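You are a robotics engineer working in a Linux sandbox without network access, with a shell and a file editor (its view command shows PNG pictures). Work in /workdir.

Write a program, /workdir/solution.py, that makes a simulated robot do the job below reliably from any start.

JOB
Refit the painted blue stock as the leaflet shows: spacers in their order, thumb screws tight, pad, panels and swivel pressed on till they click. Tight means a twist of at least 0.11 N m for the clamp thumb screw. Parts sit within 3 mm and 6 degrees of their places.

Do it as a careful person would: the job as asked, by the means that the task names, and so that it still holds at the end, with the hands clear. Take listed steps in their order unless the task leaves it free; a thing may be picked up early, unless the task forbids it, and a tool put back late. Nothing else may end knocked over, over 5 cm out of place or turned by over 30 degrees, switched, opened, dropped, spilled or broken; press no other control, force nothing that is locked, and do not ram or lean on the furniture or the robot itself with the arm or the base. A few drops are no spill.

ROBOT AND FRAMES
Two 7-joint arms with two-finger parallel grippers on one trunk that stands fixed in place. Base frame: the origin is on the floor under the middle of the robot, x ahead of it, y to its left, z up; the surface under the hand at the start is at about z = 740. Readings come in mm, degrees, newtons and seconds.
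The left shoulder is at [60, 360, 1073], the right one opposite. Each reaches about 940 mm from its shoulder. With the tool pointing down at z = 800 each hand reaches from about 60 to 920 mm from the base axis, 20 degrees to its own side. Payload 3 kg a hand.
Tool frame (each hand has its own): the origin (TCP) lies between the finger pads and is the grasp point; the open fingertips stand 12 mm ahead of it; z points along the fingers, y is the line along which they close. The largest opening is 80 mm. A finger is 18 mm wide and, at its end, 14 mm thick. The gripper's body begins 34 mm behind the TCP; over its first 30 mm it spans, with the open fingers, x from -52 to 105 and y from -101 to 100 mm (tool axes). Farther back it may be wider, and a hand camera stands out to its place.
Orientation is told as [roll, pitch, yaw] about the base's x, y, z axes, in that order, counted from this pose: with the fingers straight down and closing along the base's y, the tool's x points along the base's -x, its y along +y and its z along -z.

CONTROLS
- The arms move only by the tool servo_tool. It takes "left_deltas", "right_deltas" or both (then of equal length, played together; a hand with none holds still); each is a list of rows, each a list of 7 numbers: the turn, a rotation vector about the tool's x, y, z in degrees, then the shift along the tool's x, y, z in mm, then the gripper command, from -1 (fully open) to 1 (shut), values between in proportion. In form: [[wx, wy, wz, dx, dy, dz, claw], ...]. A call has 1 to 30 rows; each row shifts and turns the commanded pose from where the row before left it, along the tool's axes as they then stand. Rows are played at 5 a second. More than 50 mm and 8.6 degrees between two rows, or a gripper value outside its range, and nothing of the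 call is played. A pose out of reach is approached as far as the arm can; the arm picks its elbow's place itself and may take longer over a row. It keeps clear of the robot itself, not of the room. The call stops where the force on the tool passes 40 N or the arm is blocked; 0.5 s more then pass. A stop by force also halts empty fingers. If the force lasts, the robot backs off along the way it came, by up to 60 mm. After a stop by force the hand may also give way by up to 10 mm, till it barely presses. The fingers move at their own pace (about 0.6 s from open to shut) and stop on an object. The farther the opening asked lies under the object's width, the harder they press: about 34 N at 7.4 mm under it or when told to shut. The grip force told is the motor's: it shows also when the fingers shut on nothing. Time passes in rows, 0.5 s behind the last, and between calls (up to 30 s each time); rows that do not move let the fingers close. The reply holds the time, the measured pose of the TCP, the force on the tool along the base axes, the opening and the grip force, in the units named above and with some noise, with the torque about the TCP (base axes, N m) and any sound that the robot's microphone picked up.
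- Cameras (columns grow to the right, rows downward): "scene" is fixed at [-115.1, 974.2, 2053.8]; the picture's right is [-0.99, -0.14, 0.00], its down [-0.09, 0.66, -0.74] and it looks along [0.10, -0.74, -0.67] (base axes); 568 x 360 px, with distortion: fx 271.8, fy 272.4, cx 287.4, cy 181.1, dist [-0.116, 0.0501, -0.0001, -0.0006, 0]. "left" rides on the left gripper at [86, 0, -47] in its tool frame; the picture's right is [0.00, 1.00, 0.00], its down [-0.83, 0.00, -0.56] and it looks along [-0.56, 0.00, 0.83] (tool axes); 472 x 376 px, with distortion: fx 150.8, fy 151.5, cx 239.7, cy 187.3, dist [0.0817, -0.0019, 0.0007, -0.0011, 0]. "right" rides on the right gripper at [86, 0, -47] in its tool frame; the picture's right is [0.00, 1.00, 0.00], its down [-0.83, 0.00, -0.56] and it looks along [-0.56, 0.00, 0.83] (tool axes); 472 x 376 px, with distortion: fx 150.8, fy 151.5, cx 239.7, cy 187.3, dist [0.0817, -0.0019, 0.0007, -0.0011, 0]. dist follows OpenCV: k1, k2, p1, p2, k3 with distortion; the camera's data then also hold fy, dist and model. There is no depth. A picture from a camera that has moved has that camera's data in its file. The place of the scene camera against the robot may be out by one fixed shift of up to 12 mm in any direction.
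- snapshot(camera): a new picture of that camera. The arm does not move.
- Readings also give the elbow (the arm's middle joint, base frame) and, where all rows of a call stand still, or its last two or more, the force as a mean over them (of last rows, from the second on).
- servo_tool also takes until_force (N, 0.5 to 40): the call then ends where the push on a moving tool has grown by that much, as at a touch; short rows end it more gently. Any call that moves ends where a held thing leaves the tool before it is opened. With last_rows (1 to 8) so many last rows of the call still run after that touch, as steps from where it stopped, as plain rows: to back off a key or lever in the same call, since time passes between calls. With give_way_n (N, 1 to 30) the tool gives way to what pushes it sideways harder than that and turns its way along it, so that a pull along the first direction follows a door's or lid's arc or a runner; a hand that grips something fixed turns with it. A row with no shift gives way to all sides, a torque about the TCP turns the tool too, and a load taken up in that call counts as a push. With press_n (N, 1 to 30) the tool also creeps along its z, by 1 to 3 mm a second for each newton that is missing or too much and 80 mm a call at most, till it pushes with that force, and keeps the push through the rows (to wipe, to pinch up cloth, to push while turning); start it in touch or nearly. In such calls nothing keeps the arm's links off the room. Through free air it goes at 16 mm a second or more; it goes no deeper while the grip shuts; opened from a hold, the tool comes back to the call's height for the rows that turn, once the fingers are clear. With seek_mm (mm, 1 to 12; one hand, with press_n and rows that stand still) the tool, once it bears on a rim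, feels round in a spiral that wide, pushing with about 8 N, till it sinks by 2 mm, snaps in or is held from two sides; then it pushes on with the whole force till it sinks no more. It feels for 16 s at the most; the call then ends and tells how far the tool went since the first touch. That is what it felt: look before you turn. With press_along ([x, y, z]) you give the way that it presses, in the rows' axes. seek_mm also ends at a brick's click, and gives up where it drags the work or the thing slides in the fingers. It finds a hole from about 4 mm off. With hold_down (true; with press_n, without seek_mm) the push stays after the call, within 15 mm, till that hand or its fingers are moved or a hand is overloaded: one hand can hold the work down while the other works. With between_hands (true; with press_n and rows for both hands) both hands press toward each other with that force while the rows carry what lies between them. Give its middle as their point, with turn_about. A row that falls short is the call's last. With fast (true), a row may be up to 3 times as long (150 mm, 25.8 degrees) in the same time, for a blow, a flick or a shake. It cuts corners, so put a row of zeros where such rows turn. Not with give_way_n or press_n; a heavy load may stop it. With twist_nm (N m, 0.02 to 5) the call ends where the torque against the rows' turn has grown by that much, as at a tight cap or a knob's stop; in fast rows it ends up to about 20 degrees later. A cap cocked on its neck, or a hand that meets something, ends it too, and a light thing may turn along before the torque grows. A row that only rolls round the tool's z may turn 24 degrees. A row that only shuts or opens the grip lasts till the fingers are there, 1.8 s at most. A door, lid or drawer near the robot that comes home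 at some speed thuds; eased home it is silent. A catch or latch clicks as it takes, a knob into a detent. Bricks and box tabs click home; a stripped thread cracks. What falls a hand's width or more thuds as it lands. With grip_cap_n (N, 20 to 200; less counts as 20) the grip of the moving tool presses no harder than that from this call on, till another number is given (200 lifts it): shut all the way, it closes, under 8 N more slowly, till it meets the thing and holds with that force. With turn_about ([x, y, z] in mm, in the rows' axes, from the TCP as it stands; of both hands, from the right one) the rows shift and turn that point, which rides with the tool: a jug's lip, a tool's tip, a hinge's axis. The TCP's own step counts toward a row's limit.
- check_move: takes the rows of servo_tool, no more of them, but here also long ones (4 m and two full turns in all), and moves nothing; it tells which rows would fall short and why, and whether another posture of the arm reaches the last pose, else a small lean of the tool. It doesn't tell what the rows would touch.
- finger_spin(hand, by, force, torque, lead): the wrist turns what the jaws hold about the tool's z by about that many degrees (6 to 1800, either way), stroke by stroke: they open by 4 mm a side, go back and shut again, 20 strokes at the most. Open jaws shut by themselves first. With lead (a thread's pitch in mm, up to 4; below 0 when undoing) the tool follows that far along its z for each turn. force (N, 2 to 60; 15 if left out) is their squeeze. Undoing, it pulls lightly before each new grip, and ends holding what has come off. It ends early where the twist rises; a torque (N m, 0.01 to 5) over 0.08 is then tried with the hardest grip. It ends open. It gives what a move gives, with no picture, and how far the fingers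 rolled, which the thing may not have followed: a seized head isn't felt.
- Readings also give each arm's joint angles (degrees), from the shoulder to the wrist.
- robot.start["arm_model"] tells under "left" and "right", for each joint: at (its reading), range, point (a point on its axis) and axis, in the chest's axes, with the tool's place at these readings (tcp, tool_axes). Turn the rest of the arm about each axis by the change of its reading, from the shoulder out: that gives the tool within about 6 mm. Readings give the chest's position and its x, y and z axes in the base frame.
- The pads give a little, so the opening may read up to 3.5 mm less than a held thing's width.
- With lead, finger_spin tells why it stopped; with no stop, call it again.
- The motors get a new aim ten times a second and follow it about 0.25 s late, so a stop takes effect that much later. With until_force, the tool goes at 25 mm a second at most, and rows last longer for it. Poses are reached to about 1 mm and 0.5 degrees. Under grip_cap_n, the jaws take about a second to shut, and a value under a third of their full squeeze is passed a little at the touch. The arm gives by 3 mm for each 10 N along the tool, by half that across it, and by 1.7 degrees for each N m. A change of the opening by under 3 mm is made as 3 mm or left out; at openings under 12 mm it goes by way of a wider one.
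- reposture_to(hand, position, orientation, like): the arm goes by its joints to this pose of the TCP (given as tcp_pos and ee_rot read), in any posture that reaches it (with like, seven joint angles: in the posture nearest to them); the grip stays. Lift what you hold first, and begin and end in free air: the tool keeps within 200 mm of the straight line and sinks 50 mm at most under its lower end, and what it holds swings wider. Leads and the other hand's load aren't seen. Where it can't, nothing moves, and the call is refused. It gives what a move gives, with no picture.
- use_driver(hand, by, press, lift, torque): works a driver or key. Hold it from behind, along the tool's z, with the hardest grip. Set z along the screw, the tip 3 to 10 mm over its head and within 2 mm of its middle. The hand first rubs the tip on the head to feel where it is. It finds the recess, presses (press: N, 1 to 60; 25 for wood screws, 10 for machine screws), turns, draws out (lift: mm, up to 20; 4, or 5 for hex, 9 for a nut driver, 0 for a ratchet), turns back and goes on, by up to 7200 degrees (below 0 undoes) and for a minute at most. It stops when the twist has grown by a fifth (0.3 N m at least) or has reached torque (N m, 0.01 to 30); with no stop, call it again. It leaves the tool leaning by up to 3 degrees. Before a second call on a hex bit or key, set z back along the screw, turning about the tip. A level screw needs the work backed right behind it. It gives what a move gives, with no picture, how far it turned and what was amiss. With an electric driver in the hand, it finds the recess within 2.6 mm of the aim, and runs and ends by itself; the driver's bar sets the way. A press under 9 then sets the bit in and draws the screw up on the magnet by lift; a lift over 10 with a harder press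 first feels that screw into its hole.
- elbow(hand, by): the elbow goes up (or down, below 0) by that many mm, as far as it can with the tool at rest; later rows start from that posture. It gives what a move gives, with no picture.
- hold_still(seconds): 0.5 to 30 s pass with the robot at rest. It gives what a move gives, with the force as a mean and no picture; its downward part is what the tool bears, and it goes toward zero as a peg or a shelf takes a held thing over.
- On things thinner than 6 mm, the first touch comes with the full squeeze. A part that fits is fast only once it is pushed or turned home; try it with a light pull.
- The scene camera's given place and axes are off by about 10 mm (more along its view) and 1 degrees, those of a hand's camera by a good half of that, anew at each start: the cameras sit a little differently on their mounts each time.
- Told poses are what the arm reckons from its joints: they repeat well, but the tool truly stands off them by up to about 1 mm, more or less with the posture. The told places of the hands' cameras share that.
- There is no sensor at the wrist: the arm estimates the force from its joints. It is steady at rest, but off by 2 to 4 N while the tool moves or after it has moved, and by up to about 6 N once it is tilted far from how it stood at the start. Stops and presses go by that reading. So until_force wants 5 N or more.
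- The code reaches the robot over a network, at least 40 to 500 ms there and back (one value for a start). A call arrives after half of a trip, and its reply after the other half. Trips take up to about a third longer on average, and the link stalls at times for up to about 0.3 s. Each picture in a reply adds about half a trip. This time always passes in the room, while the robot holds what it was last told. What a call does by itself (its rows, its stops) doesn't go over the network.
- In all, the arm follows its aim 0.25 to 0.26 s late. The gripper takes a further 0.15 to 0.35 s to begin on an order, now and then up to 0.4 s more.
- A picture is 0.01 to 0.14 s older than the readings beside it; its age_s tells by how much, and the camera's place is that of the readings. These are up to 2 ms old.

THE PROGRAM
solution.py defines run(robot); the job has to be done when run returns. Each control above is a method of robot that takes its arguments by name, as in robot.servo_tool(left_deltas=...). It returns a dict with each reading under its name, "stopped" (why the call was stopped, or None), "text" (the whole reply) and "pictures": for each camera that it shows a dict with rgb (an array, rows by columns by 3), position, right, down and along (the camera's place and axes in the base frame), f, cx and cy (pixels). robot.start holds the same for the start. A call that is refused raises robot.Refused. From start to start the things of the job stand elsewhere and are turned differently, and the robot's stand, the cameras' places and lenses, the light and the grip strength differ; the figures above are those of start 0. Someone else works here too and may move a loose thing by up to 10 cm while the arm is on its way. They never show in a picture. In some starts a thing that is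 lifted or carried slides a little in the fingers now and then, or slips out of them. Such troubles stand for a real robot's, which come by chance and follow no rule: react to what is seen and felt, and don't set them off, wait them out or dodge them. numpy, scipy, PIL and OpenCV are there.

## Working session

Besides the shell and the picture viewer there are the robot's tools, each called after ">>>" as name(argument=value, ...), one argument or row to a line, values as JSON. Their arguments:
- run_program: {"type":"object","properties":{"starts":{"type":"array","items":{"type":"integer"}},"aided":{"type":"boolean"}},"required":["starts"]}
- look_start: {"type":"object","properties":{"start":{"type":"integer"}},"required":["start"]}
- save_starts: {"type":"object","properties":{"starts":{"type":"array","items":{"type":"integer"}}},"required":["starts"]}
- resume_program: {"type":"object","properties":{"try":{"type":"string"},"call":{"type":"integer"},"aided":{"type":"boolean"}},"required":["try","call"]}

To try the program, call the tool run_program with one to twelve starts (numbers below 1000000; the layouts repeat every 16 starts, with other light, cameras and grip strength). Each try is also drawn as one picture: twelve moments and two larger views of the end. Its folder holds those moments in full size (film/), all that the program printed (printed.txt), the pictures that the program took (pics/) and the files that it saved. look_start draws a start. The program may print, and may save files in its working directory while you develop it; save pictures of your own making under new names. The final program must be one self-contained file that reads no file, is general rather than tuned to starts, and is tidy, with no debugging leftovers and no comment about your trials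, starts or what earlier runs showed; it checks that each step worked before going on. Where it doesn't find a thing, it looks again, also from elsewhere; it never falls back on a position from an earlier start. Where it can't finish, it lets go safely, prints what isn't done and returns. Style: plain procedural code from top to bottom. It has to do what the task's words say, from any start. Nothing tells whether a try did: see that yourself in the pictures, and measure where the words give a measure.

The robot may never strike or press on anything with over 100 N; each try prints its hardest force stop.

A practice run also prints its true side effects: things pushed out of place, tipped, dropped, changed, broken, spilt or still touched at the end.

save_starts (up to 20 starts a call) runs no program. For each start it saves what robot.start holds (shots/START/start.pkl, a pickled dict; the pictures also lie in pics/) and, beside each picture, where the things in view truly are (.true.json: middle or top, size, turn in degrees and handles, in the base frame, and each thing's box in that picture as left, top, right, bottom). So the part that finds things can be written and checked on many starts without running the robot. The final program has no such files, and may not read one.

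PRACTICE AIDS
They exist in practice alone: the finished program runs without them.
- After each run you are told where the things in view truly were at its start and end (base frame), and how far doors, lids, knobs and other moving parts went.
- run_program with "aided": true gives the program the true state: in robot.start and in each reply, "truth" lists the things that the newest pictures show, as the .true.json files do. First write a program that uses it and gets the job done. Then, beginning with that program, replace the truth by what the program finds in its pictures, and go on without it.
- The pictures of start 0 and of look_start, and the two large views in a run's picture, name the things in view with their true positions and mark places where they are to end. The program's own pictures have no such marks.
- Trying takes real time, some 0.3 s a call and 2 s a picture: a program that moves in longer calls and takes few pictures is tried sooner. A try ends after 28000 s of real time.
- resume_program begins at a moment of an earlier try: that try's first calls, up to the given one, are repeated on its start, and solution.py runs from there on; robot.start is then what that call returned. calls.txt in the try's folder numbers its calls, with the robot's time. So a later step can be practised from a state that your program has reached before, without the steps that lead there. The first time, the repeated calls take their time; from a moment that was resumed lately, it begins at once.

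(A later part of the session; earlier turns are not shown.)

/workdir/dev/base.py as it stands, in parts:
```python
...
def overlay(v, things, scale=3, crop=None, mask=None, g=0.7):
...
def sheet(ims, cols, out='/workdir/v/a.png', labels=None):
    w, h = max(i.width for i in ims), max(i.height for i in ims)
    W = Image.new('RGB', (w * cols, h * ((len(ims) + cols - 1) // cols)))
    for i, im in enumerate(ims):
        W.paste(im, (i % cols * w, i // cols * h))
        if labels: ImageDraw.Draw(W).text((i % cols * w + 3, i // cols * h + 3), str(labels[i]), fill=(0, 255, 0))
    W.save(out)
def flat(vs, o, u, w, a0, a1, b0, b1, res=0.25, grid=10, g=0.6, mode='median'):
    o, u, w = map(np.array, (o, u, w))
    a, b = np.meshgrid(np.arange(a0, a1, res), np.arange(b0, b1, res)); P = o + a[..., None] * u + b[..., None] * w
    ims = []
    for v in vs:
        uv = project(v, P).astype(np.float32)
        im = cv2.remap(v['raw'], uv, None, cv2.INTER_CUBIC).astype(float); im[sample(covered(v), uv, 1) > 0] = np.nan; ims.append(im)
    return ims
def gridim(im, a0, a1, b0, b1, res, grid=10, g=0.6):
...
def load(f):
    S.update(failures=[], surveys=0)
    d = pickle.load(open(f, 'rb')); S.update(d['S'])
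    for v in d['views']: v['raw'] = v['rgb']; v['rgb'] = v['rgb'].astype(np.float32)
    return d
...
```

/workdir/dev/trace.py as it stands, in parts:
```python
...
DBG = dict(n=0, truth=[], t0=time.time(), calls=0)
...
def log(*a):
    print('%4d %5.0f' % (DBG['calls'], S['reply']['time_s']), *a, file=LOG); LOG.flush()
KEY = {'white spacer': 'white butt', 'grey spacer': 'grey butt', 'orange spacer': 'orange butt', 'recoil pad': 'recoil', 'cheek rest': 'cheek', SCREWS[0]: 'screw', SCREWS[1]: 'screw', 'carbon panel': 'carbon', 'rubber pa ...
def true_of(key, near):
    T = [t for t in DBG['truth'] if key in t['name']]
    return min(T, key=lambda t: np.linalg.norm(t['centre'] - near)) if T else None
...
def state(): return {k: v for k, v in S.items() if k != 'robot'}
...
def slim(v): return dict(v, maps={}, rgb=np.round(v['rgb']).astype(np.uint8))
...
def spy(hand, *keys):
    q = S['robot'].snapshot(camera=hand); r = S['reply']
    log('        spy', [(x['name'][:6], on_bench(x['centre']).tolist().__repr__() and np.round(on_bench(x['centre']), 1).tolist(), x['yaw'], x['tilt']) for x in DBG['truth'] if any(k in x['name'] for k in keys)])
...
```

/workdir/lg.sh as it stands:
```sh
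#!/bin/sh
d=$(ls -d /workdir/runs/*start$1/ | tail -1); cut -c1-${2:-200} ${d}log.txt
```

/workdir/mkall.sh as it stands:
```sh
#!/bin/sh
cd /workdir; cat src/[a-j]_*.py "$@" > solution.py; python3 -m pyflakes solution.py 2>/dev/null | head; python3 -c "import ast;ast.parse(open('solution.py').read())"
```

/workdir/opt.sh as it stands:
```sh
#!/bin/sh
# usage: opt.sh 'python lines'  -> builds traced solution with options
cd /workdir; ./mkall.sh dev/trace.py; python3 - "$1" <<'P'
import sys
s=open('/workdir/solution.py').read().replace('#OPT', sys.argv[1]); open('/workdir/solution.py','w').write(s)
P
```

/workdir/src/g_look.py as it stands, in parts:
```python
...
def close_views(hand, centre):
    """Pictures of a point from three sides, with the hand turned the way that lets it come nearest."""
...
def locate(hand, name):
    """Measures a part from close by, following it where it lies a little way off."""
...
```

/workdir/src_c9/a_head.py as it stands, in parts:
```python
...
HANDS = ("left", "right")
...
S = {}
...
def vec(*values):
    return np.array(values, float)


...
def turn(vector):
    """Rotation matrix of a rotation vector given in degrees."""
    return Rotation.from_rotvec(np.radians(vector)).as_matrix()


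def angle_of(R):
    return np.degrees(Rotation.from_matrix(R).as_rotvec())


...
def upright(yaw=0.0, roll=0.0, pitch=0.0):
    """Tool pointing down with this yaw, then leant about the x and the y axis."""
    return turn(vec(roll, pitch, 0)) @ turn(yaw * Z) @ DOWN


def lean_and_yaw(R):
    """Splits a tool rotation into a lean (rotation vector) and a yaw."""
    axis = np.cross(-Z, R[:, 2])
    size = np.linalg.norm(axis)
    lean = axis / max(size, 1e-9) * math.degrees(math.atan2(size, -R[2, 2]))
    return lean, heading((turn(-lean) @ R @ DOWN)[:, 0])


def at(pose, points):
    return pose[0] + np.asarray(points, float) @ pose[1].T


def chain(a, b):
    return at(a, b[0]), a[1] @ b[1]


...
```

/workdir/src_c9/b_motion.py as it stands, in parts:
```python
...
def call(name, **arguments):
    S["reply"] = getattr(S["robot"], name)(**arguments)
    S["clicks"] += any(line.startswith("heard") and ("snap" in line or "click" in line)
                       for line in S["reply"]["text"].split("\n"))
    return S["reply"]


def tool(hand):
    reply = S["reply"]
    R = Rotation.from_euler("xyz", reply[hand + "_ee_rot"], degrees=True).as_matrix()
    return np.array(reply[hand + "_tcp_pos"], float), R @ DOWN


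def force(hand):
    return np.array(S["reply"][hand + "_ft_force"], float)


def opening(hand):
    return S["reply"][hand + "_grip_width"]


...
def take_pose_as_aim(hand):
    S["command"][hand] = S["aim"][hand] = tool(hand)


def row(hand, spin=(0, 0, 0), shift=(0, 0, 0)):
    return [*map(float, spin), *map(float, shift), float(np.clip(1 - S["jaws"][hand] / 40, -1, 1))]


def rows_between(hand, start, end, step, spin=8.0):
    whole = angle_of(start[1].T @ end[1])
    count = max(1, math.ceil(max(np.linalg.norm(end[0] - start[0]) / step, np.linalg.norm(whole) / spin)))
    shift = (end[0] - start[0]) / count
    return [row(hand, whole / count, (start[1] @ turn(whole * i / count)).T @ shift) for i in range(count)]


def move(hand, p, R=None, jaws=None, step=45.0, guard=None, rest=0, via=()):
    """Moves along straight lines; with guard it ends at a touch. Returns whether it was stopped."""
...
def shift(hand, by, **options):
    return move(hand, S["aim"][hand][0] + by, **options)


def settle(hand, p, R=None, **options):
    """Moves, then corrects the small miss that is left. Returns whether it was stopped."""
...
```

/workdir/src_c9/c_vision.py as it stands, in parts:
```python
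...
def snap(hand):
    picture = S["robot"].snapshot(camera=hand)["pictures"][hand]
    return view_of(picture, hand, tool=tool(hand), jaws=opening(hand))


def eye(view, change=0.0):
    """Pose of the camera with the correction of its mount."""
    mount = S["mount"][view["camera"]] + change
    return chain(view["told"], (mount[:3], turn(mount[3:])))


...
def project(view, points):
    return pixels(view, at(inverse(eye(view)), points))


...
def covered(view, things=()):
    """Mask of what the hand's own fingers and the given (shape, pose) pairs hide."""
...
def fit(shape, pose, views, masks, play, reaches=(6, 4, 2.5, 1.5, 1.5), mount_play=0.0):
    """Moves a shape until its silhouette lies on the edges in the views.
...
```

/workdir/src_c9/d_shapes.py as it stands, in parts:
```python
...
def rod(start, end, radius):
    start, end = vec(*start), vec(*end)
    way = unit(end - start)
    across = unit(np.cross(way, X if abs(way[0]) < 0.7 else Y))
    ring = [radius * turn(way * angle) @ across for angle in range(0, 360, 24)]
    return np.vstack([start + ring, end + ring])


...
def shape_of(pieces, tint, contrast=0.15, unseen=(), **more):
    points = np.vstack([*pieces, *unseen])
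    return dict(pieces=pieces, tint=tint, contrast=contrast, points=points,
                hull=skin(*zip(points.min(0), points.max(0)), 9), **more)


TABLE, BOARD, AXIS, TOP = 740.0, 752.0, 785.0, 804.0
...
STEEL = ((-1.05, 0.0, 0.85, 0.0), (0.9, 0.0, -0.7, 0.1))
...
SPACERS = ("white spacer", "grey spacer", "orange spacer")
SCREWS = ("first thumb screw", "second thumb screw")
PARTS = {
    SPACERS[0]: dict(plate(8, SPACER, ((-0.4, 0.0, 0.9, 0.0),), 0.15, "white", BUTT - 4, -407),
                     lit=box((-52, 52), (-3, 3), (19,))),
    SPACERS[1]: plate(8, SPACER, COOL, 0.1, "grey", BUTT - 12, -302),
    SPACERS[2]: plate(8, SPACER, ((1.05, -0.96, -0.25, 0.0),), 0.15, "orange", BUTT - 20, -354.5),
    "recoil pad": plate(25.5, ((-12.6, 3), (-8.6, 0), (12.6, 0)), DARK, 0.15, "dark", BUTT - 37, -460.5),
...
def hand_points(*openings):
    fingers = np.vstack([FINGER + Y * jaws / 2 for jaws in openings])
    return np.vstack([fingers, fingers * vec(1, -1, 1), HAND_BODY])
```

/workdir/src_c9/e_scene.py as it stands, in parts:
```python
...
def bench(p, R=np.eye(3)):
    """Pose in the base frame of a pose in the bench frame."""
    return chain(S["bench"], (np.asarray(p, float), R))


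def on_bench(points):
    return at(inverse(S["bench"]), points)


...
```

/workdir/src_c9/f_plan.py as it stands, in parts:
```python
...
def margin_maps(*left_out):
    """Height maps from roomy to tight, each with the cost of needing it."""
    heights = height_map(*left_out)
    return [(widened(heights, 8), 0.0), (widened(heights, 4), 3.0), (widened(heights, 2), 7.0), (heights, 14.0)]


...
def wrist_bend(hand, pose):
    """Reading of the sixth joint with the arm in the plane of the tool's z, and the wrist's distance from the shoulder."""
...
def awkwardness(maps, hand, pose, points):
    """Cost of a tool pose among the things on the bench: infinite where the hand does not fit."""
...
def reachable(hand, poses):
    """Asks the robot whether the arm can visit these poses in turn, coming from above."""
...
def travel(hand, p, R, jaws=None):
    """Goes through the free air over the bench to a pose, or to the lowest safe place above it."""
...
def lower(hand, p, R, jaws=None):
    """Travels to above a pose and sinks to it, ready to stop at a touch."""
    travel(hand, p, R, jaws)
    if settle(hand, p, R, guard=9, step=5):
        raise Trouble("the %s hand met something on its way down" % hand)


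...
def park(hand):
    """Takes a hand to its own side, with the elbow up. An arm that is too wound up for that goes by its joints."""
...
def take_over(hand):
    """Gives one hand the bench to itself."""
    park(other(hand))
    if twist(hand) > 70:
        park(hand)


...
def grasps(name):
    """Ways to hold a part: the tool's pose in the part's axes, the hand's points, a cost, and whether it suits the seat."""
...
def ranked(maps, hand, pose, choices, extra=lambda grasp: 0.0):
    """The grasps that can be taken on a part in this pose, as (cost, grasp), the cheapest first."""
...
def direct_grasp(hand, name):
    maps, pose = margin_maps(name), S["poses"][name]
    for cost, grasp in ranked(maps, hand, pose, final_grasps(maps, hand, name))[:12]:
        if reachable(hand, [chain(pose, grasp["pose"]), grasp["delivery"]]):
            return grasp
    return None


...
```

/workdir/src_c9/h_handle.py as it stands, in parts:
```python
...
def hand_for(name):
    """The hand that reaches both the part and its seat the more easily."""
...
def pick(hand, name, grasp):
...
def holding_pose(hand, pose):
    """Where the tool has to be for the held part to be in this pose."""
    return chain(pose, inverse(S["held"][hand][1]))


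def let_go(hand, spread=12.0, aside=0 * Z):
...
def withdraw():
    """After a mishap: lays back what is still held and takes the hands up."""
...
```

View /workdir/v/a.png

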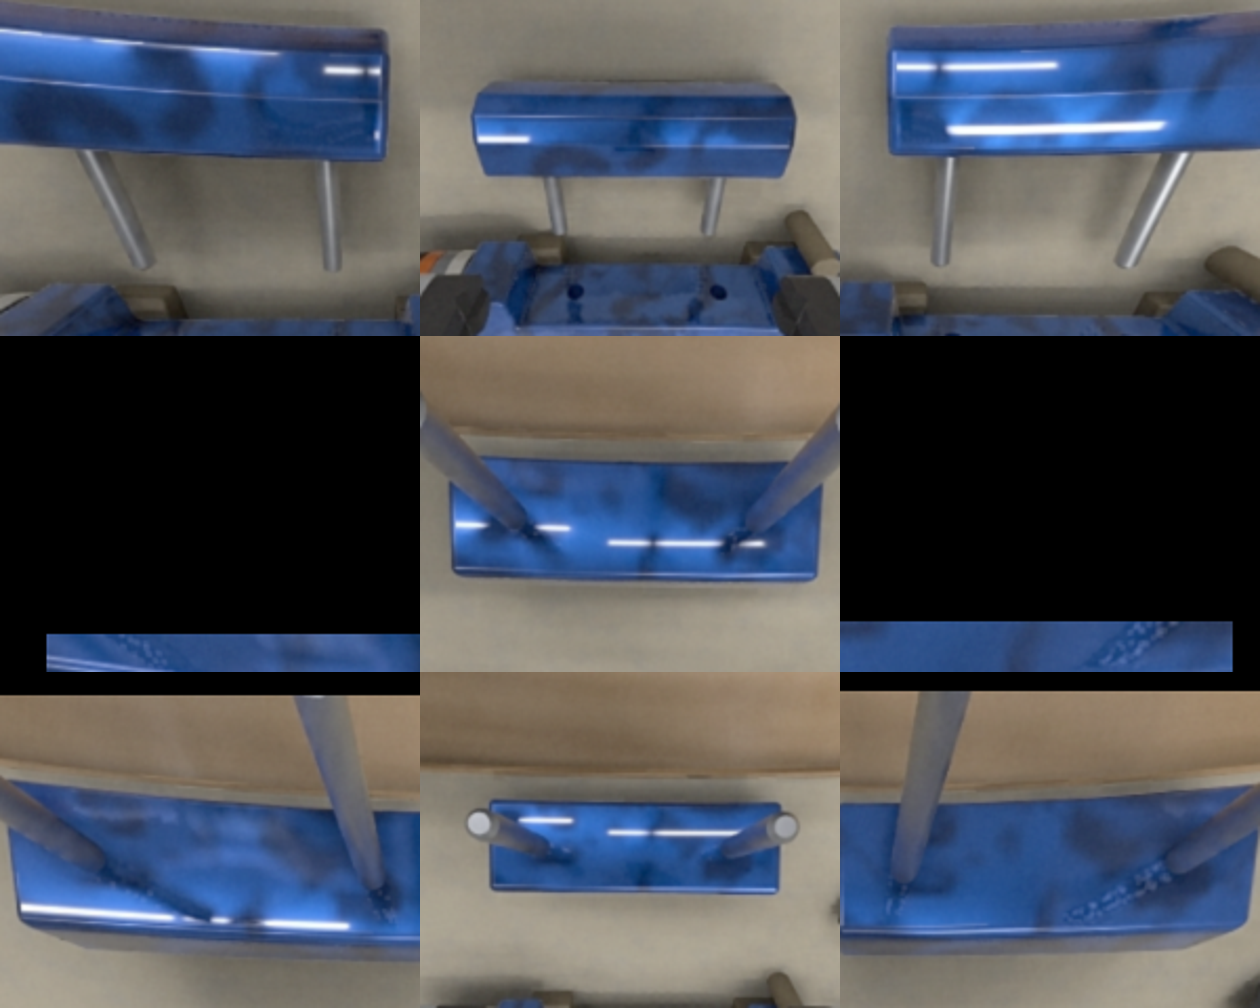

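```bash
cd /workdir; for d in runs/0[4-6]*_start*; do [ -f $d/log.txt ] || continue; n=$(grep -c "left the tool" $d/log.txt); p=$(grep -c "picked w" $d/log.txt); if [ $n -gt 0 ]; then echo "== $d picks $p"; grep -A40 "left the tool" $d/log.txt | grep -E "left the tool|TROUBLE|  fit" | head -3 | cut -c1-165; fi; done 2>/dev/null | sed 's/the commanded pose is now the measured one//'; echo; for d in runs/0[4-6]*_start*; do grep -c "picked w" $d/log.txt 2>/dev/null; done | awk '{s+=$1; n+=($1>=9)} END {print s, n}'
```

```text
== runs/042_start5 picks 7
 225   242       STOP stopped in row 1 (right hand): the held thing left the tool; 
 225   243 TROUBLE <run_path>.Trouble: the grey spacer has slipped ['f', 'refit', 'bring', 'bring_spacer', 'slide_in', 'level', 'touch_down', 'travel', 'check_grip']
 251   266    fit grey spacer score 0.40 at [   8.7 -299.5  772.3] yaw 0.2 tilt 1.0 | err [0.2 0.  1.3] true yaw 0.0 tilt 90 pics [47]
== runs/045_start4 picks 13
 292   317       STOP stopped in row 3 (right hand): the held thing left the tool; 
 292   318 TROUBLE <run_path>.Trouble: the orange spacer has slipped ['f', 'refit', 'bring', 'bring_spacer', 'slide_in', 'level', 'touch_down', 'check_grip']
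 318   335    fit orange spacer score 0.73 at [   1.5 -216.7  773. ] yaw 0.6 tilt 0.9 | err [ 0.1 -1.8  2. ] true yaw 0.0 tilt 90 pics [56]
== runs/048_start1 picks 14
 298   335       STOP stopped in row 3 (right hand): the held thing left the tool; 
 298   337 TROUBLE <run_path>.Trouble: the orange spacer did not find its holes ['f', 'refit', 'bring', 'bring_spacer', 'slide_in', 'hop']
 355   385    fit orange spacer score 0.84 at [  -0.4 -212.2  771.7] yaw -0.2 tilt 0.4 | err [-0.9 -0.1  0.7] true yaw 0.0 tilt 90 pics [63]
== runs/051_start11 picks 12
 759   911       STOP stopped in row 5 (right hand): the held thing left the tool; 
 759   912 TROUBLE <run_path>.Trouble: the cheek rest has slipped ['f', 'refit', 'bring', 'bring_cheek_rest', 'slide_in', 'level', 'touch_down', 'travel', 'check_gri
 785   934    fit cheek rest score 0.05 at [-122.2 -408.5  779.6] yaw -148.8 tilt 10.1 | err [-0.1 19.5 -3.5] true yaw 120.0 tilt 22 pics [84]
== runs/051_start14 picks 13
 376   419       STOP stopped in row 2 (right hand): the held thing left the tool; 
 376   420 TROUBLE <run_path>.Trouble: the recoil pad has slipped ['f', 'refit', 'bring', 'bring_pad', 'level', 'touch_down', 'travel', 'check_grip']
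 402   439    fit recoil pad score 0.73 at [  11.8 -456.7  771. ] yaw -0.0 tilt 0.2 | err [ 1.3 -0.3 -0. ] true yaw 0.0 tilt 90 pics [67]
== runs/053_start26 picks 14
 372   450       STOP stopped in row 4 (right hand): the held thing left the tool; 
 372   451 TROUBLE <run_path>.Trouble: the orange spacer has slipped ['f', 'refit', 'bring', 'bring_spacer', 'slide_in', 'level', 'touch_down', 'travel', 'check_grip
 398   472    fit orange spacer score -0.01 at [   4.5 -290.3  766.3] yaw 0.3 tilt 0.4 | err [-3.7 33.9 -4.7] true yaw 0.0 tilt 90 pics [67]
== runs/057_start23 picks 14
 174   235       STOP stopped in row 10 (right hand): the held thing left the tool; 
 174   237 TROUBLE <run_path>.Trouble: the right arm was stopped on its way ['f', 'refit', 'drive_home', 'push_plate', 'reach_behind', 'lower', 'travel']
 239   308    fit white spacer score 0.68 at [  -0.7 -172.5  784.5] yaw 0.1 tilt 0.3 | err [-0.6 -0.   0.5] true yaw 0.0 tilt 90 pics [44]
== runs/057_start25 picks 14
 392   425       STOP stopped in row 4 (right hand): the held thing left the tool; 
 392   426 TROUBLE <run_path>.Trouble: the recoil pad has slipped ['f', 'refit', 'bring', 'bring_pad', 'level', 'touch_down', 'check_grip']
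 460   511    fit recoil pad score 0.77 at [   3.1 -202.8  784.8] yaw 0.5 tilt 0.1 | err [ 0.2  1.7 -0.2] true yaw 0.0 tilt 90 pics [72]
== runs/057_start33 picks 14
 192   217       STOP stopped in row 2 (right hand): the held thing left the tool; 
 192   218 TROUBLE <run_path>.Trouble: the white spacer has slipped ['f', 'refit', 'bring', 'bring_spacer', 'slide_in', 'level', 'touch_down', 'travel', 'check_grip'
 218   235    fit white spacer score 0.62 at [   7.9 -408.3  772.5] yaw -0.1 tilt 2.2 | err [ 1.2 -0.8  1.5] true yaw 0.0 tilt 90 pics [44]
== runs/060_start41 picks 7
 575   795       STOP stopped in row 3 (right hand): the held thing left the tool; 
 575   797 TROUBLE <run_path>.Trouble: the cheek rest has slipped ['f', 'refit', 'bring', 'bring_cheek_rest', 'slide_in', 'level', 'touch_down', 'travel', 'check_gri
 601   822    fit cheek rest score -0.00 at [-143.4  -49.8  767.6] yaw 0.5 tilt 1.9 | err [ 64.2  29.  -22.2] true yaw -90.0 tilt 122 pics [98]
== runs/060_start44 picks 13
 726  1100       STOP stopped in row 3 (left hand): the held thing left the tool; 
 726  1101 TROUBLE <run_path>.Trouble: the second thumb screw has slipped ['f', 'refit', 'bring', 'drop_in', 'fetch', 'rearrange', 'f', 'carry', 'f', 'pick', 'check_
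 753  1129    fit second thumb screw score 0.41 at [-97.7 214.3 765.2] yaw 5.5 tilt 90.4 | err [0.7 0.  0.3] true yaw -148.0 tilt 90 pics [110]

513 35
```

```bash
cd /workdir; cat > dev/exp_drop.py <<'E'
def EXP():
    rng = np.random.default_rng(int(S['reply']['time_s']))
    spots = {SPACERS[0]: (-130, -470), SPACERS[1]: (-130, -400), SPACERS[2]: (-130, -330), 'recoil pad': (-130, -250), 'swivel': (40, -420), SCREWS[0]: (-130, 60), SCREWS[1]: (-110, 130), 'rubber panel': (0, 220), 'carbon panel': (20, -240)}
    for name in ('carbon panel', 'rubber panel', SCREWS[0], SCREWS[1], SPACERS[0], SPACERS[1], SPACERS[2], 'swivel'):
        try:
            hand = hand_for(name); take_over(hand); locate(hand, name)
            g = direct_grasp(hand, name)
            if not g: log('no grasp', name); continue
            pick(hand, name, g)
            if name in SPACERS: p, R = holding_pose(hand, bench(vec(0, -230 - 22 * SPACERS.index(name), 780)))
            else: p, R = chain(bench(vec(*spots[name], 770), S['bench'][1].T @ chain(S['aim'][hand], S['held'][hand][1])[1] if name not in SCREWS else np.eye(3)), g['pose'])
            if name in SCREWS: R = g['delivery'][1]
            travel(hand, p - 50 * Y, R)
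            a = S['command'][hand]; w = opening(hand)
            rows = rows_between(hand, a, (a[0] + 100 * Y, a[1]), 25)
            S['jaws'][hand] = w + 3
            for r in rows: r[6] = row(hand)[6]
            call('servo_tool', **{hand + '_deltas': rows + [row(hand)] * 3}); take_pose_as_aim(hand)
            held = S['held'].pop(hand)
            log('DROPPED', name, 'from', on_bench(chain(a, held[1])[0]))
            move(hand, tool(hand)[0] + 70 * Z - 20 * X, upright(lean_and_yaw(tool(hand)[1])[1]), 80, rest=3); spy(hand, KEY[name])
            t = true_of(KEY[name], tool(hand)[0])
            if t: S['poses'][name] = (np.array(t['centre']), chain(a, held[1])[1])
            pickle.dump(state(), open('state%04d.pkl' % DBG['calls'], 'wb'))
        except Trouble as e:
            log('trouble', e); withdraw()
E
ls runs/060_start47/state* | head -2; ls runs/060_start46/state* | head -2
./opt.sh "$(cat dev/exp_drop.py)
RESUME=['060_start47/state0089','060_start46/state0122']"
```

```text
runs/060_start47/state0089.pkl
runs/060_start47/state0157.pkl
runs/060_start46/state0122.pkl
runs/060_start46/state0189.pkl
```

>>> resume_program(
  try="060_start47",
  call=89,
  aided=true,
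)

```text
start 47: the program ran to its end; ended at 315 s after 210 calls; force stops 0; side effects: none; picture: runs/061_start47/film.png
truly, at the start (base frame, mm): white butt spacer middle [635.0, -314.0, 771.0], turned 0.0 degrees; grey butt spacer middle [635.0, -209.0, 771.0], turned 0.0 degrees; orange butt spacer middle [635.0, -262.0, 771.0], turned 0.0 degrees; blue cheek rest middle [480.0, 9.0, 771.0], turned 118.0 degrees; black recoil pad middle [635.0, -368.0, 771.0], turned 0.0 degrees; clamp thumb screw middle [592.0, 301.0, 766.0], turned -168.0 degrees; clamp thumb screw middle [504.0, 348.0, 766.0], turned -15.0 degrees; carbon side panel middle [746.0, 376.0, 755.0], turned 41.0 degrees; rubber grip panel middle [484.0, 162.0, 762.0], turned 160.0 degrees; push button swivel middle [469.0, 295.0, 784.0], turned 0.0 degrees; blue butt stock middle [626.0, 93.0, 785.0], turned -90.0 degrees; beige work board middle [580.0, 20.0, 764.0], turned -90.0 degrees; stock leaflet middle [908.0, 17.0, 873.0], turned -84.0 degrees
truly, at the end (base frame, mm): white butt spacer middle [626.0, -153.0, 756.0], turned 1.0 degrees; grey butt spacer middle [625.0, -171.0, 764.0], turned 1.0 degrees; orange butt spacer middle [624.0, -180.0, 771.0], turned 0.0 degrees; blue cheek rest middle [480.0, 9.0, 771.0], turned 118.0 degrees; black recoil pad middle [635.0, -368.0, 771.0], turned 0.0 degrees; clamp thumb screw middle [564.0, 295.0, 766.0], turned -168.0 degrees; clamp thumb screw middle [504.0, 348.0, 766.0], turned -15.0 degrees; carbon side panel middle [747.0, 375.0, 755.0], turned 41.0 degrees; rubber grip panel middle [626.0, 333.0, 762.0], turned 160.0 degrees; push button swivel middle [470.0, 295.0, 784.0], turned 0.0 degrees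; blue butt stock middle [626.0, 93.0, 785.0], turned -90.0 degrees; beige work board middle [580.0, 20.0, 764.0], turned -90.0 degrees; brass rod guide middle [715.0, 545.0, 767.0], turned -90.0 degrees; patch tin middle [715.0, 640.0, 767.0], turned -90.0 degrees; wooden rod handle middle [860.0, 495.0, 811.0], turned -90.0 degrees; yellow spout cap middle [810.0, 565.0, 772.0], turned -90.0 degrees
```

>>> resume_program(
  try="060_start46",
  call=122,
  aided=true,
)

```text
start 46: the program ran to its end; ended at 460 s after 217 calls; force stops 0; side effects: none; picture: runs/062_start46/film.png
truly, at the start (base frame, mm): white butt spacer middle [585.0, -364.0, 771.0], turned 0.0 degrees; grey butt spacer middle [585.0, -259.0, 771.0], turned 0.0 degrees; orange butt spacer middle [585.0, -312.0, 771.0], turned 0.0 degrees; blue cheek rest middle [419.0, 22.0, 771.0], turned 163.0 degrees; black recoil pad middle [585.0, -418.0, 771.0], turned 0.0 degrees; clamp thumb screw middle [531.0, 268.0, 765.0], turned 119.0 degrees; clamp thumb screw middle [690.0, 341.0, 765.0], turned -45.0 degrees; carbon side panel middle [630.0, 320.0, 764.0], turned -90.0 degrees; rubber grip panel middle [496.0, 356.0, 762.0], turned 88.0 degrees; push button swivel middle [419.0, 245.0, 784.0], turned 0.0 degrees; blue butt stock middle [576.0, 43.0, 785.0], turned -90.0 degrees; beige work board middle [530.0, -30.0, 764.0], turned -90.0 degrees; stock leaflet middle [842.0, -49.0, 873.0], turned -89.0 degrees; wooden rod handle middle [810.0, 445.0, 811.0], turned -90.0 degrees
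truly, at the end (base frame, mm): white butt spacer middle [578.0, -212.0, 771.0], turned 0.0 degrees; grey butt spacer middle [578.0, -236.0, 771.0], turned 0.0 degrees; orange butt spacer middle [578.0, -266.0, 782.0], turned 0.0 degrees; blue cheek rest middle [420.0, 22.0, 771.0], turned 163.0 degrees; black recoil pad middle [585.0, -418.0, 771.0], turned 0.0 degrees; clamp thumb screw middle [460.0, 288.0, 766.0], turned 91.0 degrees; clamp thumb screw middle [475.0, 185.0, 762.0], turned -167.0 degrees; carbon side panel middle [630.0, 321.0, 764.0], turned -90.0 degrees; rubber grip panel middle [577.0, 240.0, 762.0], turned 87.0 degrees; push button swivel middle [419.0, 245.0, 784.0], turned -3.0 degrees; blue butt stock middle [576.0, 43.0, 785.0], turned -90.0 degrees; beige work board middle [530.0, -30.0, 764.0], turned -90.0 degrees; brass rod guide middle [665.0, 495.0, 767.0], turned -90.0 degrees; patch tin middle [665.0, 590.0, 767.0], turned -90.0 degrees; wooden rod handle middle [810.0, 445.0, 811.0], turned -90.0 degrees; yellow spout cap middle [760.0, 515.0, 772.0], turned -90.0 degrees
```

```bash
cd /workdir; for d in runs/061_start47 runs/062_start46; do grep -E "DROPPED|spy|no grasp|trouble|heard" $d/log.txt | cut -c1-200; done; grep -A8 "PART swivel" runs/060_start47/log.txt | cut -c1-200
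```

```text
 113   121 trouble the left arm does not reach
 150   167 DROPPED rubber panel from [  0.2 170.2 824.1]
 152   169         spy [('rubber', [1.1, 240.6, 762.0], 160.0, 0)]
 176   184 no grasp first thumb screw
 188   196 no grasp second thumb screw
 214   229 DROPPED white spacer from [   0.1 -280.   822. ]
 216   231         spy [('white ', [0.7, -270.4, 771.0], 0.0, 90)]
 239   249 DROPPED grey spacer from [  -0.2 -302.   822.7]
 241   251         spy [('grey b', [-0.3, -262.4, 764.0], 0.0, 0)]
 262   268 DROPPED orange spacer from [  -0.2 -323.9  822.5]
 264   270         spy [('orange', [-1.3, -272.4, 771.0], 0.0, 11)]
 286   295 trouble the left arm does not reach
 147   216 trouble the left arm does not reach
 183   268 DROPPED rubber panel from [  0.1 170.1 824.6]
 185   270         spy [('rubber', [1.2, 196.4, 762.0], 87.0, 25)]
 209   291 no grasp first thumb screw
 233   334 DROPPED second thumb screw from [-103.6   80.4  866.8]
 235   337         spy [('clamp ', [-115.6, 244.8, 766.0], 91.0, 90), ('clamp ', [-101.0, 141.8, 762.0], -167.0, 66)]
 258   368 DROPPED white spacer from [  -0.5 -280.   822.1]
 260   370         spy [('white ', [0.7, -255.6, 771.0], 0.0, 90)]
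 281   390 DROPPED grey spacer from [   0.1 -301.7  822.6]
 283   392         spy [('grey b', [0.6, -279.6, 771.0], 0.0, 90)]
 304   412 DROPPED orange spacer from [  -0.2 -323.7  822.3]
 306   413         spy [('orange', [0.5, -309.6, 782.0], 0.0, 90)]
 330   442 trouble the left arm does not reach
 887  1301 PART swivel real 772
 899  1309    stock [ -0.1   0.4 785.3] yaw -1.3 err [-1.  -0.1  0.3] yaw -1.0
 911  1317    fit swivel score 0.41 at [-155.3  202.9  779.3] yaw 90.1 tilt 0.5 | err [-0.4 -0.8  1. ] true yaw 0.0 tilt 0 pics [136]
 912  1317   pick left swivel cost 0.0 lean [-0.3 -0.4] yaw 11 at [0.  0.  8.5] cant 0
 919  1326     shut on 12.6 miss [ 0.2 -0.2  0.2] F [-0.4  0.8 -0.6] J [10.7, 16.1, -1.1, 152.3, 3.8, 11.1, 17.2]
 920  1327    picked w 12.6
 926  1334    inhand swivel shift [0.  0.  0.6] turn [0.  0.2 0.1] w 12.6 at [  28.9 -144.5  831.9] yaw -1.3 tilt 0.5 | err [ 0.1 -0.1  0.6] true yaw -92.0 tilt 1 pic 140
 928  1337      feel left [ -0.   -0.  -13.5] went 4.2 at [  28.7 -144.6  826.7] F [ 0.7  0.6 -0.2] stop
 931  1341      feel left [ -0.   -0.  -13.5] went 2.8 at [  29.3 -147.1  828.1] F [-0.4  0.5  0.1] stop
```

```bash
cd /workdir; head -12 runs/061_start47/log.txt | cut -c1-230; tail -8 runs/061_start47/log.txt | cut -c1-230
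```

```text
 102   100    fit carbon panel score 0.63 at [120.7 282.6 752.7] yaw -52.0 tilt 20.0 | err [-0.2 -0.9 -1.7] true yaw 41.0 tilt 23 pics [1]
 103   100   pick left carbon panel cost 2.0 lean [ 6.9 18.8] yaw 40 at [ 0.   0.  13.5] cant 0
 109   114     shut on 31.1 miss [-0.3  0.1  0.3] F [0.8 0.4 0.4] J [9.5, 62.0, -13.9, 65.9, 6.3, 72.0, 37.3]
 110   115    picked w 31.1
 112   120       SHORT left [ 28.9 165.2  -1. ] at [678.5 -33.9 848.1] [17.2, 9.9, 41.0] J [32.8, 73.7, -4.8, 30.1, 8.3, 95.9, 69.6] F [ 0.1  0.6 -0.6]
 113   121       SHORT left [ 28.6 162.2  10.6] at [678.2 -36.9 848. ] [17.1, 9.9, 41.0] J [32.8, 75.5, -4.6, 26.7, 8.2, 97.1, 70.1] F [ 0.5  0.7 -0.7]
 113   121 trouble the left arm does not reach
 113   121 TROUBLE <run_path>.Trouble: the left arm does not reach ['travel']
 114   125       SHORT left [-2.1  0.6  1.8] at [747.8 374.2 847.9] [17.5, 9.8, 41.5] J [7.0, 52.7, -9.6, 69.2, 0.8, 77.3, 39.5] F [-0.1  0.  -0.2]
 116   126    inhand carbon panel shift [-0.2  1.  -0.1] turn [-3.5 -0.9 -0.1] w 31.1 at [120.5 283.2 825.7] yaw -52.6 tilt 22.8 | err [-1.4 -0.3 -0.8] true yaw 41.0 tilt 24 pic 5
 120   134      feel left [ -0.  -0. -21.] went 14.1 at [125.3 280.8 766.2] F [ 0.1 -0.4  0.3] stop
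 136   149    fit rubber panel score 0.74 at [-141.5   69.3  760.3] yaw 70.5 tilt 1.0 | err [-0.5 -0.4  0.4] true yaw 160.0 tilt 0 pics [6]
 282   286     shut on 12.6 miss [-0.3 -0.1  0.3] F [-0.7 -0.1  0.3] J [6.9, 16.0, 1.7, 152.6, -1.7, 10.6, 21.3]
 283   288    picked w 12.6
 285   294       SHORT left [-44.7 154.    0.8] at [ 620.7 -223.5  841.1] [-0.4, -0.6, 11.2] J [44.2, 77.2, 7.2, 27.5, -7.6, 74.9, 58.9] F [ 0.   1.5 -0.1]
 286   295       SHORT left [-44.4 154.1  14.2] at [ 621.  -223.4  841.4] [-0.4, -0.7, 11.3] J [44.2, 77.1, 7.2, 27.6, -7.6, 74.8, 58.9] F [-0.1  1.5  0. ]
 286   295 trouble the left arm does not reach
 286   295 TROUBLE <run_path>.Trouble: the left arm does not reach ['travel']
 289   301    inhand swivel shift [0.  0.1 0.6] turn [ 0.1  0.3 -0. ] w 12.6 at [-156.   203.3  817.9] yaw 90.1 tilt 0.6 | err [-0.2 -0.3  0.6] true yaw 0.0 tilt 0 pic 35
 295   309      feel left [ -0.  -0. -21.] went 15.0 at [-155.2  202.2  788.6] F [-0.7  1.6  0.7] stop
```

```bash
cd /workdir; cat > dev/exp_meet.py <<'E'
def EXP():
    park('left'); park('right')
    c = vec(520, 0, 960)
    tests = [('V45 gap70', (c + 35 * X, upright(0, -45, 0)), (c - 35 * X, upright(0, 45, 0)), 20, 38),
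             ('V45 gap65 splay15', (c + 32 * X, upright(0, -45, 0) @ turn(15 * Y).T), (c - 32 * X, upright(0, 45, 0) @ turn(15 * Y)), 20, 38),
             ('V60 crossed', (c + 10 * Y + 6 * Z, upright(-90, -60, 0)), (c - 10 * Y + 6 * Z, upright(0, 60, 0)), 26, 10),
             ('V80 crossed', (c + 10 * Y, upright(-90, -80, 0)), (c - 10 * Y, upright(0, 80, 0)), 40, 12)]
    for label, L, Rr, jl, jr in tests:
        from scipy.spatial import cKDTree
        d = cKDTree(at(L, hand_points(jl))).query(at(Rr, hand_points(jr)))[0].min()
        log(label, 'model gap %.1f' % d, [wrist_bend(h, p) for h, p in zip(HANDS, (L, Rr))])
        try:
            for hand, (p, R), j in (('right', Rr, jr), ('left', L, jl)):
                log(hand, 'reachable', reachable(hand, [(p - 60 * R[:, 2], R), (p, R)]))
                travel(hand, p - 60 * R[:, 2], R, j)
                st = settle(hand, p, R, guard=9, step=5)
                log(hand, st, 'miss', tool(hand)[0] - p, angle_of(R.T @ tool(hand)[1]), force(hand), S['reply'][hand + '_joint angles'], S['reply']['stopped'])
            snap('left'); snap('right')
        except Trouble as e: log('trouble', e)
        for hand in HANDS:
            take_pose_as_aim(hand); shift(hand, -70 * tool(hand)[1][:, 2], step=10)
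        park('left'); park('right')
E
./opt.sh "$(cat dev/exp_meet.py)
RESUME=['060_start47/state0089']"
```

```text
(no output)
```

>>> resume_program(
  try="060_start47",
  call=89,
  aided=true,
)

```text
start 47: the program ran to its end; ended at 195 s after 64 calls; force stops 1, the hardest at 40 N; side effects: none; picture: runs/063_start47/film.png
truly, at the start (base frame, mm): white butt spacer middle [635.0, -314.0, 771.0], turned 0.0 degrees; grey butt spacer middle [635.0, -209.0, 771.0], turned 0.0 degrees; orange butt spacer middle [635.0, -262.0, 771.0], turned 0.0 degrees; blue cheek rest middle [480.0, 9.0, 771.0], turned 118.0 degrees; black recoil pad middle [635.0, -368.0, 771.0], turned 0.0 degrees; clamp thumb screw middle [592.0, 301.0, 766.0], turned -168.0 degrees; clamp thumb screw middle [504.0, 348.0, 766.0], turned -15.0 degrees; carbon side panel middle [746.0, 376.0, 755.0], turned 41.0 degrees; rubber grip panel middle [484.0, 162.0, 762.0], turned 160.0 degrees; push button swivel middle [469.0, 295.0, 784.0], turned 0.0 degrees; blue butt stock middle [626.0, 93.0, 785.0], turned -90.0 degrees; beige work board middle [580.0, 20.0, 764.0], turned -90.0 degrees; stock leaflet middle [908.0, 17.0, 873.0], turned -84.0 degrees
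truly, at the end (base frame, mm): white butt spacer middle [635.0, -314.0, 771.0], turned 0.0 degrees; grey butt spacer middle [635.0, -209.0, 771.0], turned 0.0 degrees; orange butt spacer middle [635.0, -262.0, 771.0], turned 0.0 degrees; blue cheek rest middle [480.0, 9.0, 771.0], turned 118.0 degrees; black recoil pad middle [635.0, -368.0, 771.0], turned 0.0 degrees; clamp thumb screw middle [592.0, 301.0, 766.0], turned -168.0 degrees; clamp thumb screw middle [504.0, 348.0, 766.0], turned -15.0 degrees; carbon side panel middle [746.0, 376.0, 755.0], turned 41.0 degrees; rubber grip panel middle [484.0, 162.0, 762.0], turned 160.0 degrees; push button swivel middle [469.0, 295.0, 784.0], turned 0.0 degrees; brass rod guide middle [715.0, 545.0, 767.0], turned -90.0 degrees; patch tin middle [715.0, 640.0, 767.0], turned -90.0 degrees; yellow spout cap middle [810.0, 565.0, 772.0], turned -90.0 degrees; wooden rod handle middle [860.0, 495.0, 811.0], turned -90.0 degrees
```

```bash
cd /workdir; ./lg.sh 47 260
```

```text
  90    92 V45 gap70 model gap 0.1 [(17.077243860910094, 455.1219011433934), (9.827824023791548, 392.74673096057046)]
  91    92 right reachable True
  93    98 right False miss [ 0.  -0.1 -0.4] [0.1 0.  0.3] [ 0.8 -0.5 -1.6] [11.6, 6.6, 23.9, 134.4, 74.3, 34.2, -27.5] None
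  94    98 left reachable True
  97   106 left False miss [-0.1  0.2  0. ] [-0.1 -0.1 -0. ] [-0.6  2.5 -1.8] [13.1, 14.9, 18.0, 123.3, 66.0, 36.9, -23.5] None
 103   116 V45 gap65 splay15 model gap 1.2 [(-5.332212177333404, 416.6095189327945), (31.595272798105157, 441.6407538321025)]
 104   116 right reachable True
 105   120       SHORT right [ 2.1 -1.3 -1.3] at [505.6 -42.3 999.7] [45.6, 10.6, 10.6] J [3.5, 7.0, 20.5, 126.5, 54.4, 58.8, -16.9] F [ 1.3 -1.  -2. ]
 109   126 right False miss [-0.4 -0.4  0.2] [-0.1  0.   0.1] [ 0.3  0.  -0.3] [3.4, 12.2, 26.9, 127.2, 57.8, 50.7, -18.6] None
 110   126 left reachable True
 111   126       STOP stopped in row 11 (right hand): the force on the tool passed its limit at 40 N (the readings are from after the stop); the commanded pose is now the m
 111   129 trouble the left arm was stopped on its way
 115   138 V60 crossed model gap 4.0 [(8.26455551106273, 407.74903052262033), (8.26455551106273, 407.74903052262033)]
 116   138 right reachable True
 120   145 right False miss [0.  0.1 0.4] [-0.  -0.  -0.2] [ 1.3 -0.8 -1.6] [7.9, 11.1, 19.8, 130.6, 87.2, 47.4, -43.5] None
 121   145 left reachable True
 127   155 left False miss [-0.3  0.7 -0.1] [-0.1 -0.1 -0. ] [-0.9  2.6 -1.5] [25.2, 10.4, 1.7, 130.7, 89.3, 50.4, -133.7] None
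 134   166 V80 crossed model gap 11.0 [(6.928719740554664, 406.43967772763267), (6.928719740554664, 406.43967772763267)]
 135   166 right reachable True
 141   175 right False miss [ 0.2  0.4 -0.3] [0.1 0.1 0.1] [ 2.2  0.3 -1.6] [3.3, 17.7, 18.5, 131.0, 99.9, 65.8, -59.0] None
 142   175 left reachable True
 146   183 left False miss [-0.4  0.4  0.1] [-0.1 -0.  -0.2] [ 0.2  2.5 -2.3] [21.2, 16.7, -0.1, 131.3, 102.8, 70.5, -148.2] None
```

```bash
cd /workdir; cat > dev/exp_tip.py <<'E'
def tip(name, tilts, xy, fall):
    global STEEPEST
    hand = hand_for(name); take_over(hand); locate(hand, name)
    maps, pose = margin_maps(name), S['poses'][name]
    first = ranked(maps, hand, pose, grasps(name)); plans = []
    STEEPEST = 80
    for cost, g in first[::max(1, len(first) // 150)]:
        for yaw, tilt in itertools.product(range(0, 360, 45), tilts):
            R = turn(yaw * Z) @ turn(vec(*tilt)); pl = bench(vec(*xy, BOARD + fall - (PARTS[name]['points'] @ R.T)[:, 2].min()), R)
            plans.append((cost / 3 + awkwardness(maps, hand, chain(pl, g['pose']), g['points']), g, pl))
    STEEPEST = 54
    for c, g, pl in sorted([p for p in plans if p[0] < math.inf], key=lambda p: p[0])[:10]:
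        if reachable(hand, [chain(pose, g['pose']), chain(pl, g['pose'])]): break
    else: return log('no plan', name)
    pick(hand, name, g); lower(hand, *holding_pose(hand, pl)); let_go(hand, 30)
    travel(hand, pl[0] + 100 * Z, upright(), 80); spy(hand, KEY[name])
    t = true_of(KEY[name], pl[0]); S['poses'][name] = (np.array(t['centre']), pl[1])
    views = close_views(hand, np.array(t['centre']))
    pickle.dump(dict(name=name, views=[slim(v) for v in views], S=state(), truth=DBG['truth']), open('fallen_%s.pkl' % name.split()[0], 'wb'))
    pickle.dump(state(), open('state%04d.pkl' % DBG['calls'], 'wb')); log('TIPPED', name)
def EXP():
    for job in JOBS:
        try: tip(*job)
        except Trouble as e: log('trouble', e); withdraw()
E
./opt.sh "$(cat dev/exp_tip.py)
JOBS=[(SPACERS[0],[(25,0,0),(-25,0,0)],(-130,-460),4),('rubber panel',[(118,0,0),(-118,0,0)],(-10,215),4),('swivel',[(0,30,0),(0,-30,0)],(-130,60),20),(SCREWS[1],[(0,155,0),(0,-155,0)],(-150,130),3),('carbon panel',[(110,0,0),(-110,0,0)],(20,-250),3)]
RESUME=['060_start47/state0089']"
```

```text
(no output)
```

>>> resume_program(
  try="060_start47",
  call=89,
  aided=true,
)

```text
start 47: the program ran to its end; ended at 238 s after 149 calls; force stops 0; side effects: none; picture: runs/064_start47/film.png
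truly, at the start (base frame, mm): white butt spacer middle [635.0, -314.0, 771.0], turned 0.0 degrees; grey butt spacer middle [635.0, -209.0, 771.0], turned 0.0 degrees; orange butt spacer middle [635.0, -262.0, 771.0], turned 0.0 degrees; blue cheek rest middle [480.0, 9.0, 771.0], turned 118.0 degrees; black recoil pad middle [635.0, -368.0, 771.0], turned 0.0 degrees; clamp thumb screw middle [592.0, 301.0, 766.0], turned -168.0 degrees; clamp thumb screw middle [504.0, 348.0, 766.0], turned -15.0 degrees; carbon side panel middle [746.0, 376.0, 755.0], turned 41.0 degrees; rubber grip panel middle [484.0, 162.0, 762.0], turned 160.0 degrees; push button swivel middle [469.0, 295.0, 784.0], turned 0.0 degrees; blue butt stock middle [626.0, 93.0, 785.0], turned -90.0 degrees; beige work board middle [580.0, 20.0, 764.0], turned -90.0 degrees; stock leaflet middle [908.0, 17.0, 873.0], turned -84.0 degrees
truly, at the end (base frame, mm): white butt spacer middle [495.0, -382.0, 756.0], turned 0.0 degrees; grey butt spacer middle [635.0, -209.0, 771.0], turned 0.0 degrees; orange butt spacer middle [635.0, -262.0, 771.0], turned 0.0 degrees; blue cheek rest middle [480.0, 9.0, 771.0], turned 118.0 degrees; black recoil pad middle [635.0, -368.0, 771.0], turned 0.0 degrees; clamp thumb screw middle [592.0, 301.0, 766.0], turned -168.0 degrees; clamp thumb screw middle [504.0, 348.0, 766.0], turned -15.0 degrees; carbon side panel middle [622.0, -159.0, 760.0], turned 1.0 degrees; rubber grip panel middle [488.0, 161.0, 762.0], turned 161.0 degrees; beige work board middle [580.0, 20.0, 764.0], turned -90.0 degrees; blue butt stock middle [626.0, 93.0, 785.0], turned -90.0 degrees; stock leaflet middle [908.0, 17.0, 873.0], turned -84.0 degrees; big lens cover middle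 [599.0, -144.0, 396.0], turned 0.0 degrees
```

```bash
cd /workdir; ./lg.sh 47 200 | grep -E "spy|TIPPED|no plan|trouble|heard|STOP"
```

```text
 117   117         spy [('white ', [-130.5, -474.3, 756.0], 0.0, 180)]
 129   124 TIPPED white spacer
 143   137 no plan rubber panel
 173   168         spy [('push b', [-107.0, 69.7, 763.0], 35.0, 72)]
 185   175 TIPPED swivel
 197   182 no plan second thumb screw
 230   231         spy [('carbon', [-3.3, -251.4, 760.0], 1.0, 180)]
 238   238 TIPPED carbon panel
```

```bash
cd /workdir; cat > dev/vf.py <<'E'
exec(open('/workdir/dev/base.py').read())
ims=[]
for f,key,r in (('white','white',90),('swivel','swivel',45),('carbon','carbon',90)):
    d=load('/workdir/runs/064_start47/fallen_%s.pkl'%f)
    t=[x for x in d['truth'] if key in x['name']][0]; print(t)
    for v in d['views']:
        uv=project(v,[t['centre']])[0]
        im=Image.fromarray((255*(v['raw']/255.)**0.7).astype(np.uint8)).crop((int(uv[0]-r*1.25),int(uv[1]-r),int(uv[0]+r*1.25),int(uv[1]+r))).resize((420,336),Image.BICUBIC)
        ims.append(im)
sheet(ims,3)
E
python3 dev/vf.py
```

```text
{'name': 'white butt spacer', 'centre': [495.0, -382.0, 756.0], 'size': [135.0, 39.0, 8.0], 'yaw': 0.0, 'tilt': 180, 'foot_top_z': [752.0, 760.0]}
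{'name': 'push button swivel', 'centre': [518.0, 162.0, 763.0], 'size': [38.0, 14.0, 41.0], 'yaw': 35.0, 'tilt': 72, 'foot_top_z': [745.0, 780.0]}
{'name': 'carbon side panel', 'centre': [622.0, -159.0, 760.0], 'size': [110.0, 32.0, 17.0], 'yaw': 1.0, 'tilt': 180, 'foot_top_z': [752.0, 769.0]}
```

View /workdir/v/a.png

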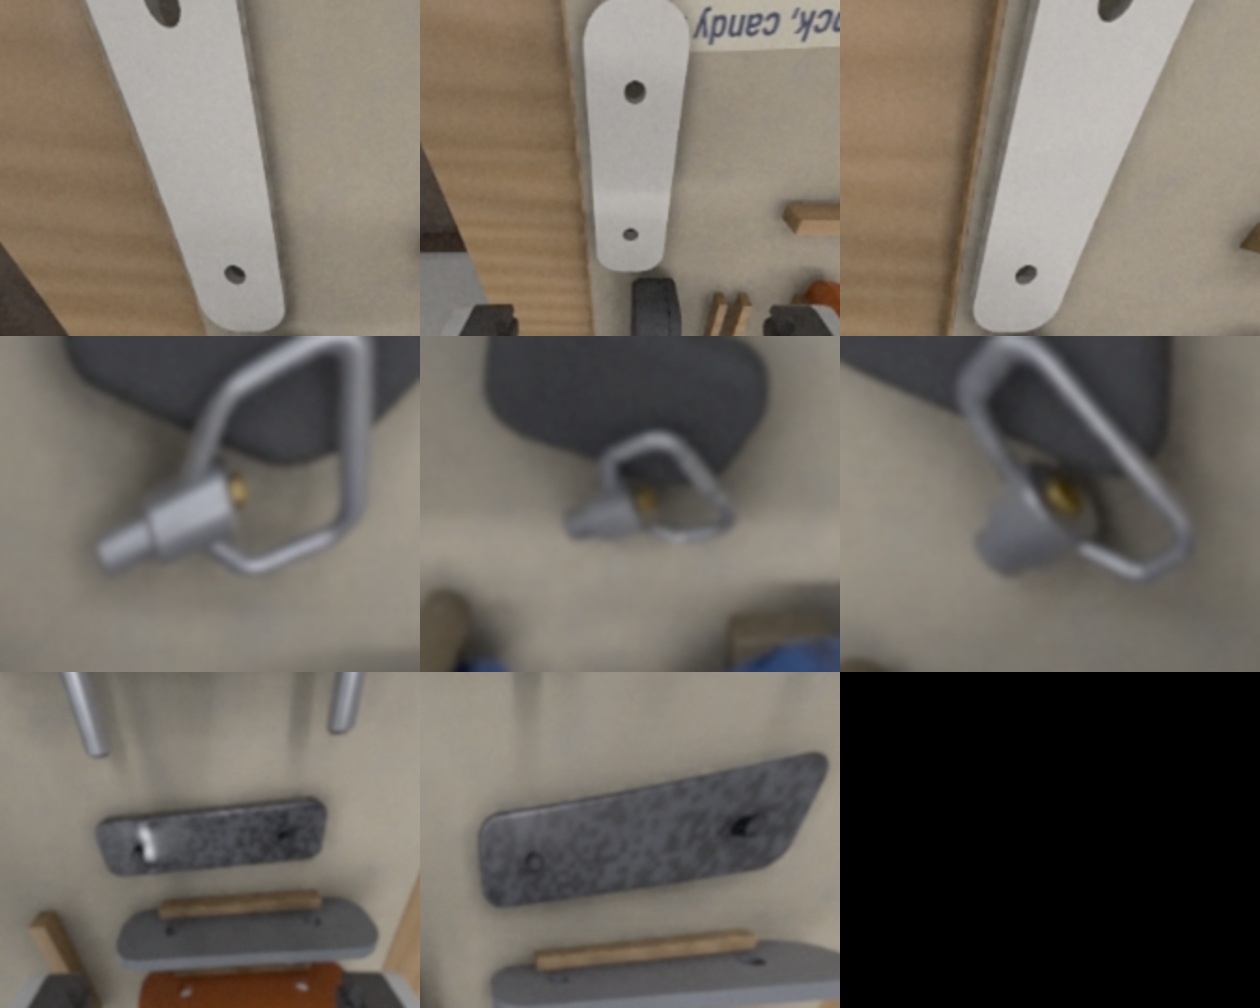

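```bash
cd /workdir; cat > dev/sw.py <<'E'
exec(open('/workdir/dev/base.py').read())
d=load('/workdir/runs/064_start47/fallen_swivel.pkl'); views=d['views']
t=[x for x in d['truth'] if 'swivel' in x['name']][0]
LOOP=((6.5,4),(17,11),(17,21),(13.5,24.5))
def model(LOOP,pin=3.4,zb=-6.5):
    pts=[(0,s*y,z) for s in (1,) for y,z in LOOP]+[(0,-y,z) for y,z in LOOP[::-1]]
    return shape_of([rod((0,0,zb),(0,0,7.2),6.5),rod((0,0,-15.5),(0,0,zb),pin)]+[rod(a,b,1.7) for a,b in zip(pts,pts[1:])],STEEL,0.1)
sh=model(LOOP); masks=[covered(v) for v in views]; best=[]
for yaw in range(0,360,30):
  for roll in (-40,0,40):
    R=turn(yaw*Z)@turn(72*Y)@turn(roll*Z); p=np.array(t['centre'])-R@vec(0,0,5.5)
    best.append(fit(sh,(p,R),views,masks,vec(4,4,3,15,15,15),(7,5,4,2.5,1.5)))
pose,s=max(best,key=lambda r:r[1]); print(s,pose[0],at(pose,vec(0,0,5.5)),t['centre'],pose[1])
ims=flat(views,pose[0],pose[1][:,1],pose[1][:,2],-28,28,-24,32,0.13)
sheet([gridim(im,-28,28,-24,32,0.13,5) for im in ims]+[overlay(v,[(sh,pose)],5,(430,430)) for v in views],3)
E
python3 dev/sw.py
```

```text
0.30030243151859687 [520.18 157.82 761.78] [517.73 162.39 763.6 ] [518.0, 162.0, 763.0] [[-0.46 -0.77 -0.45]
 [ 0.1  -0.55  0.83]
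 [-0.88  0.34  0.33]]
```

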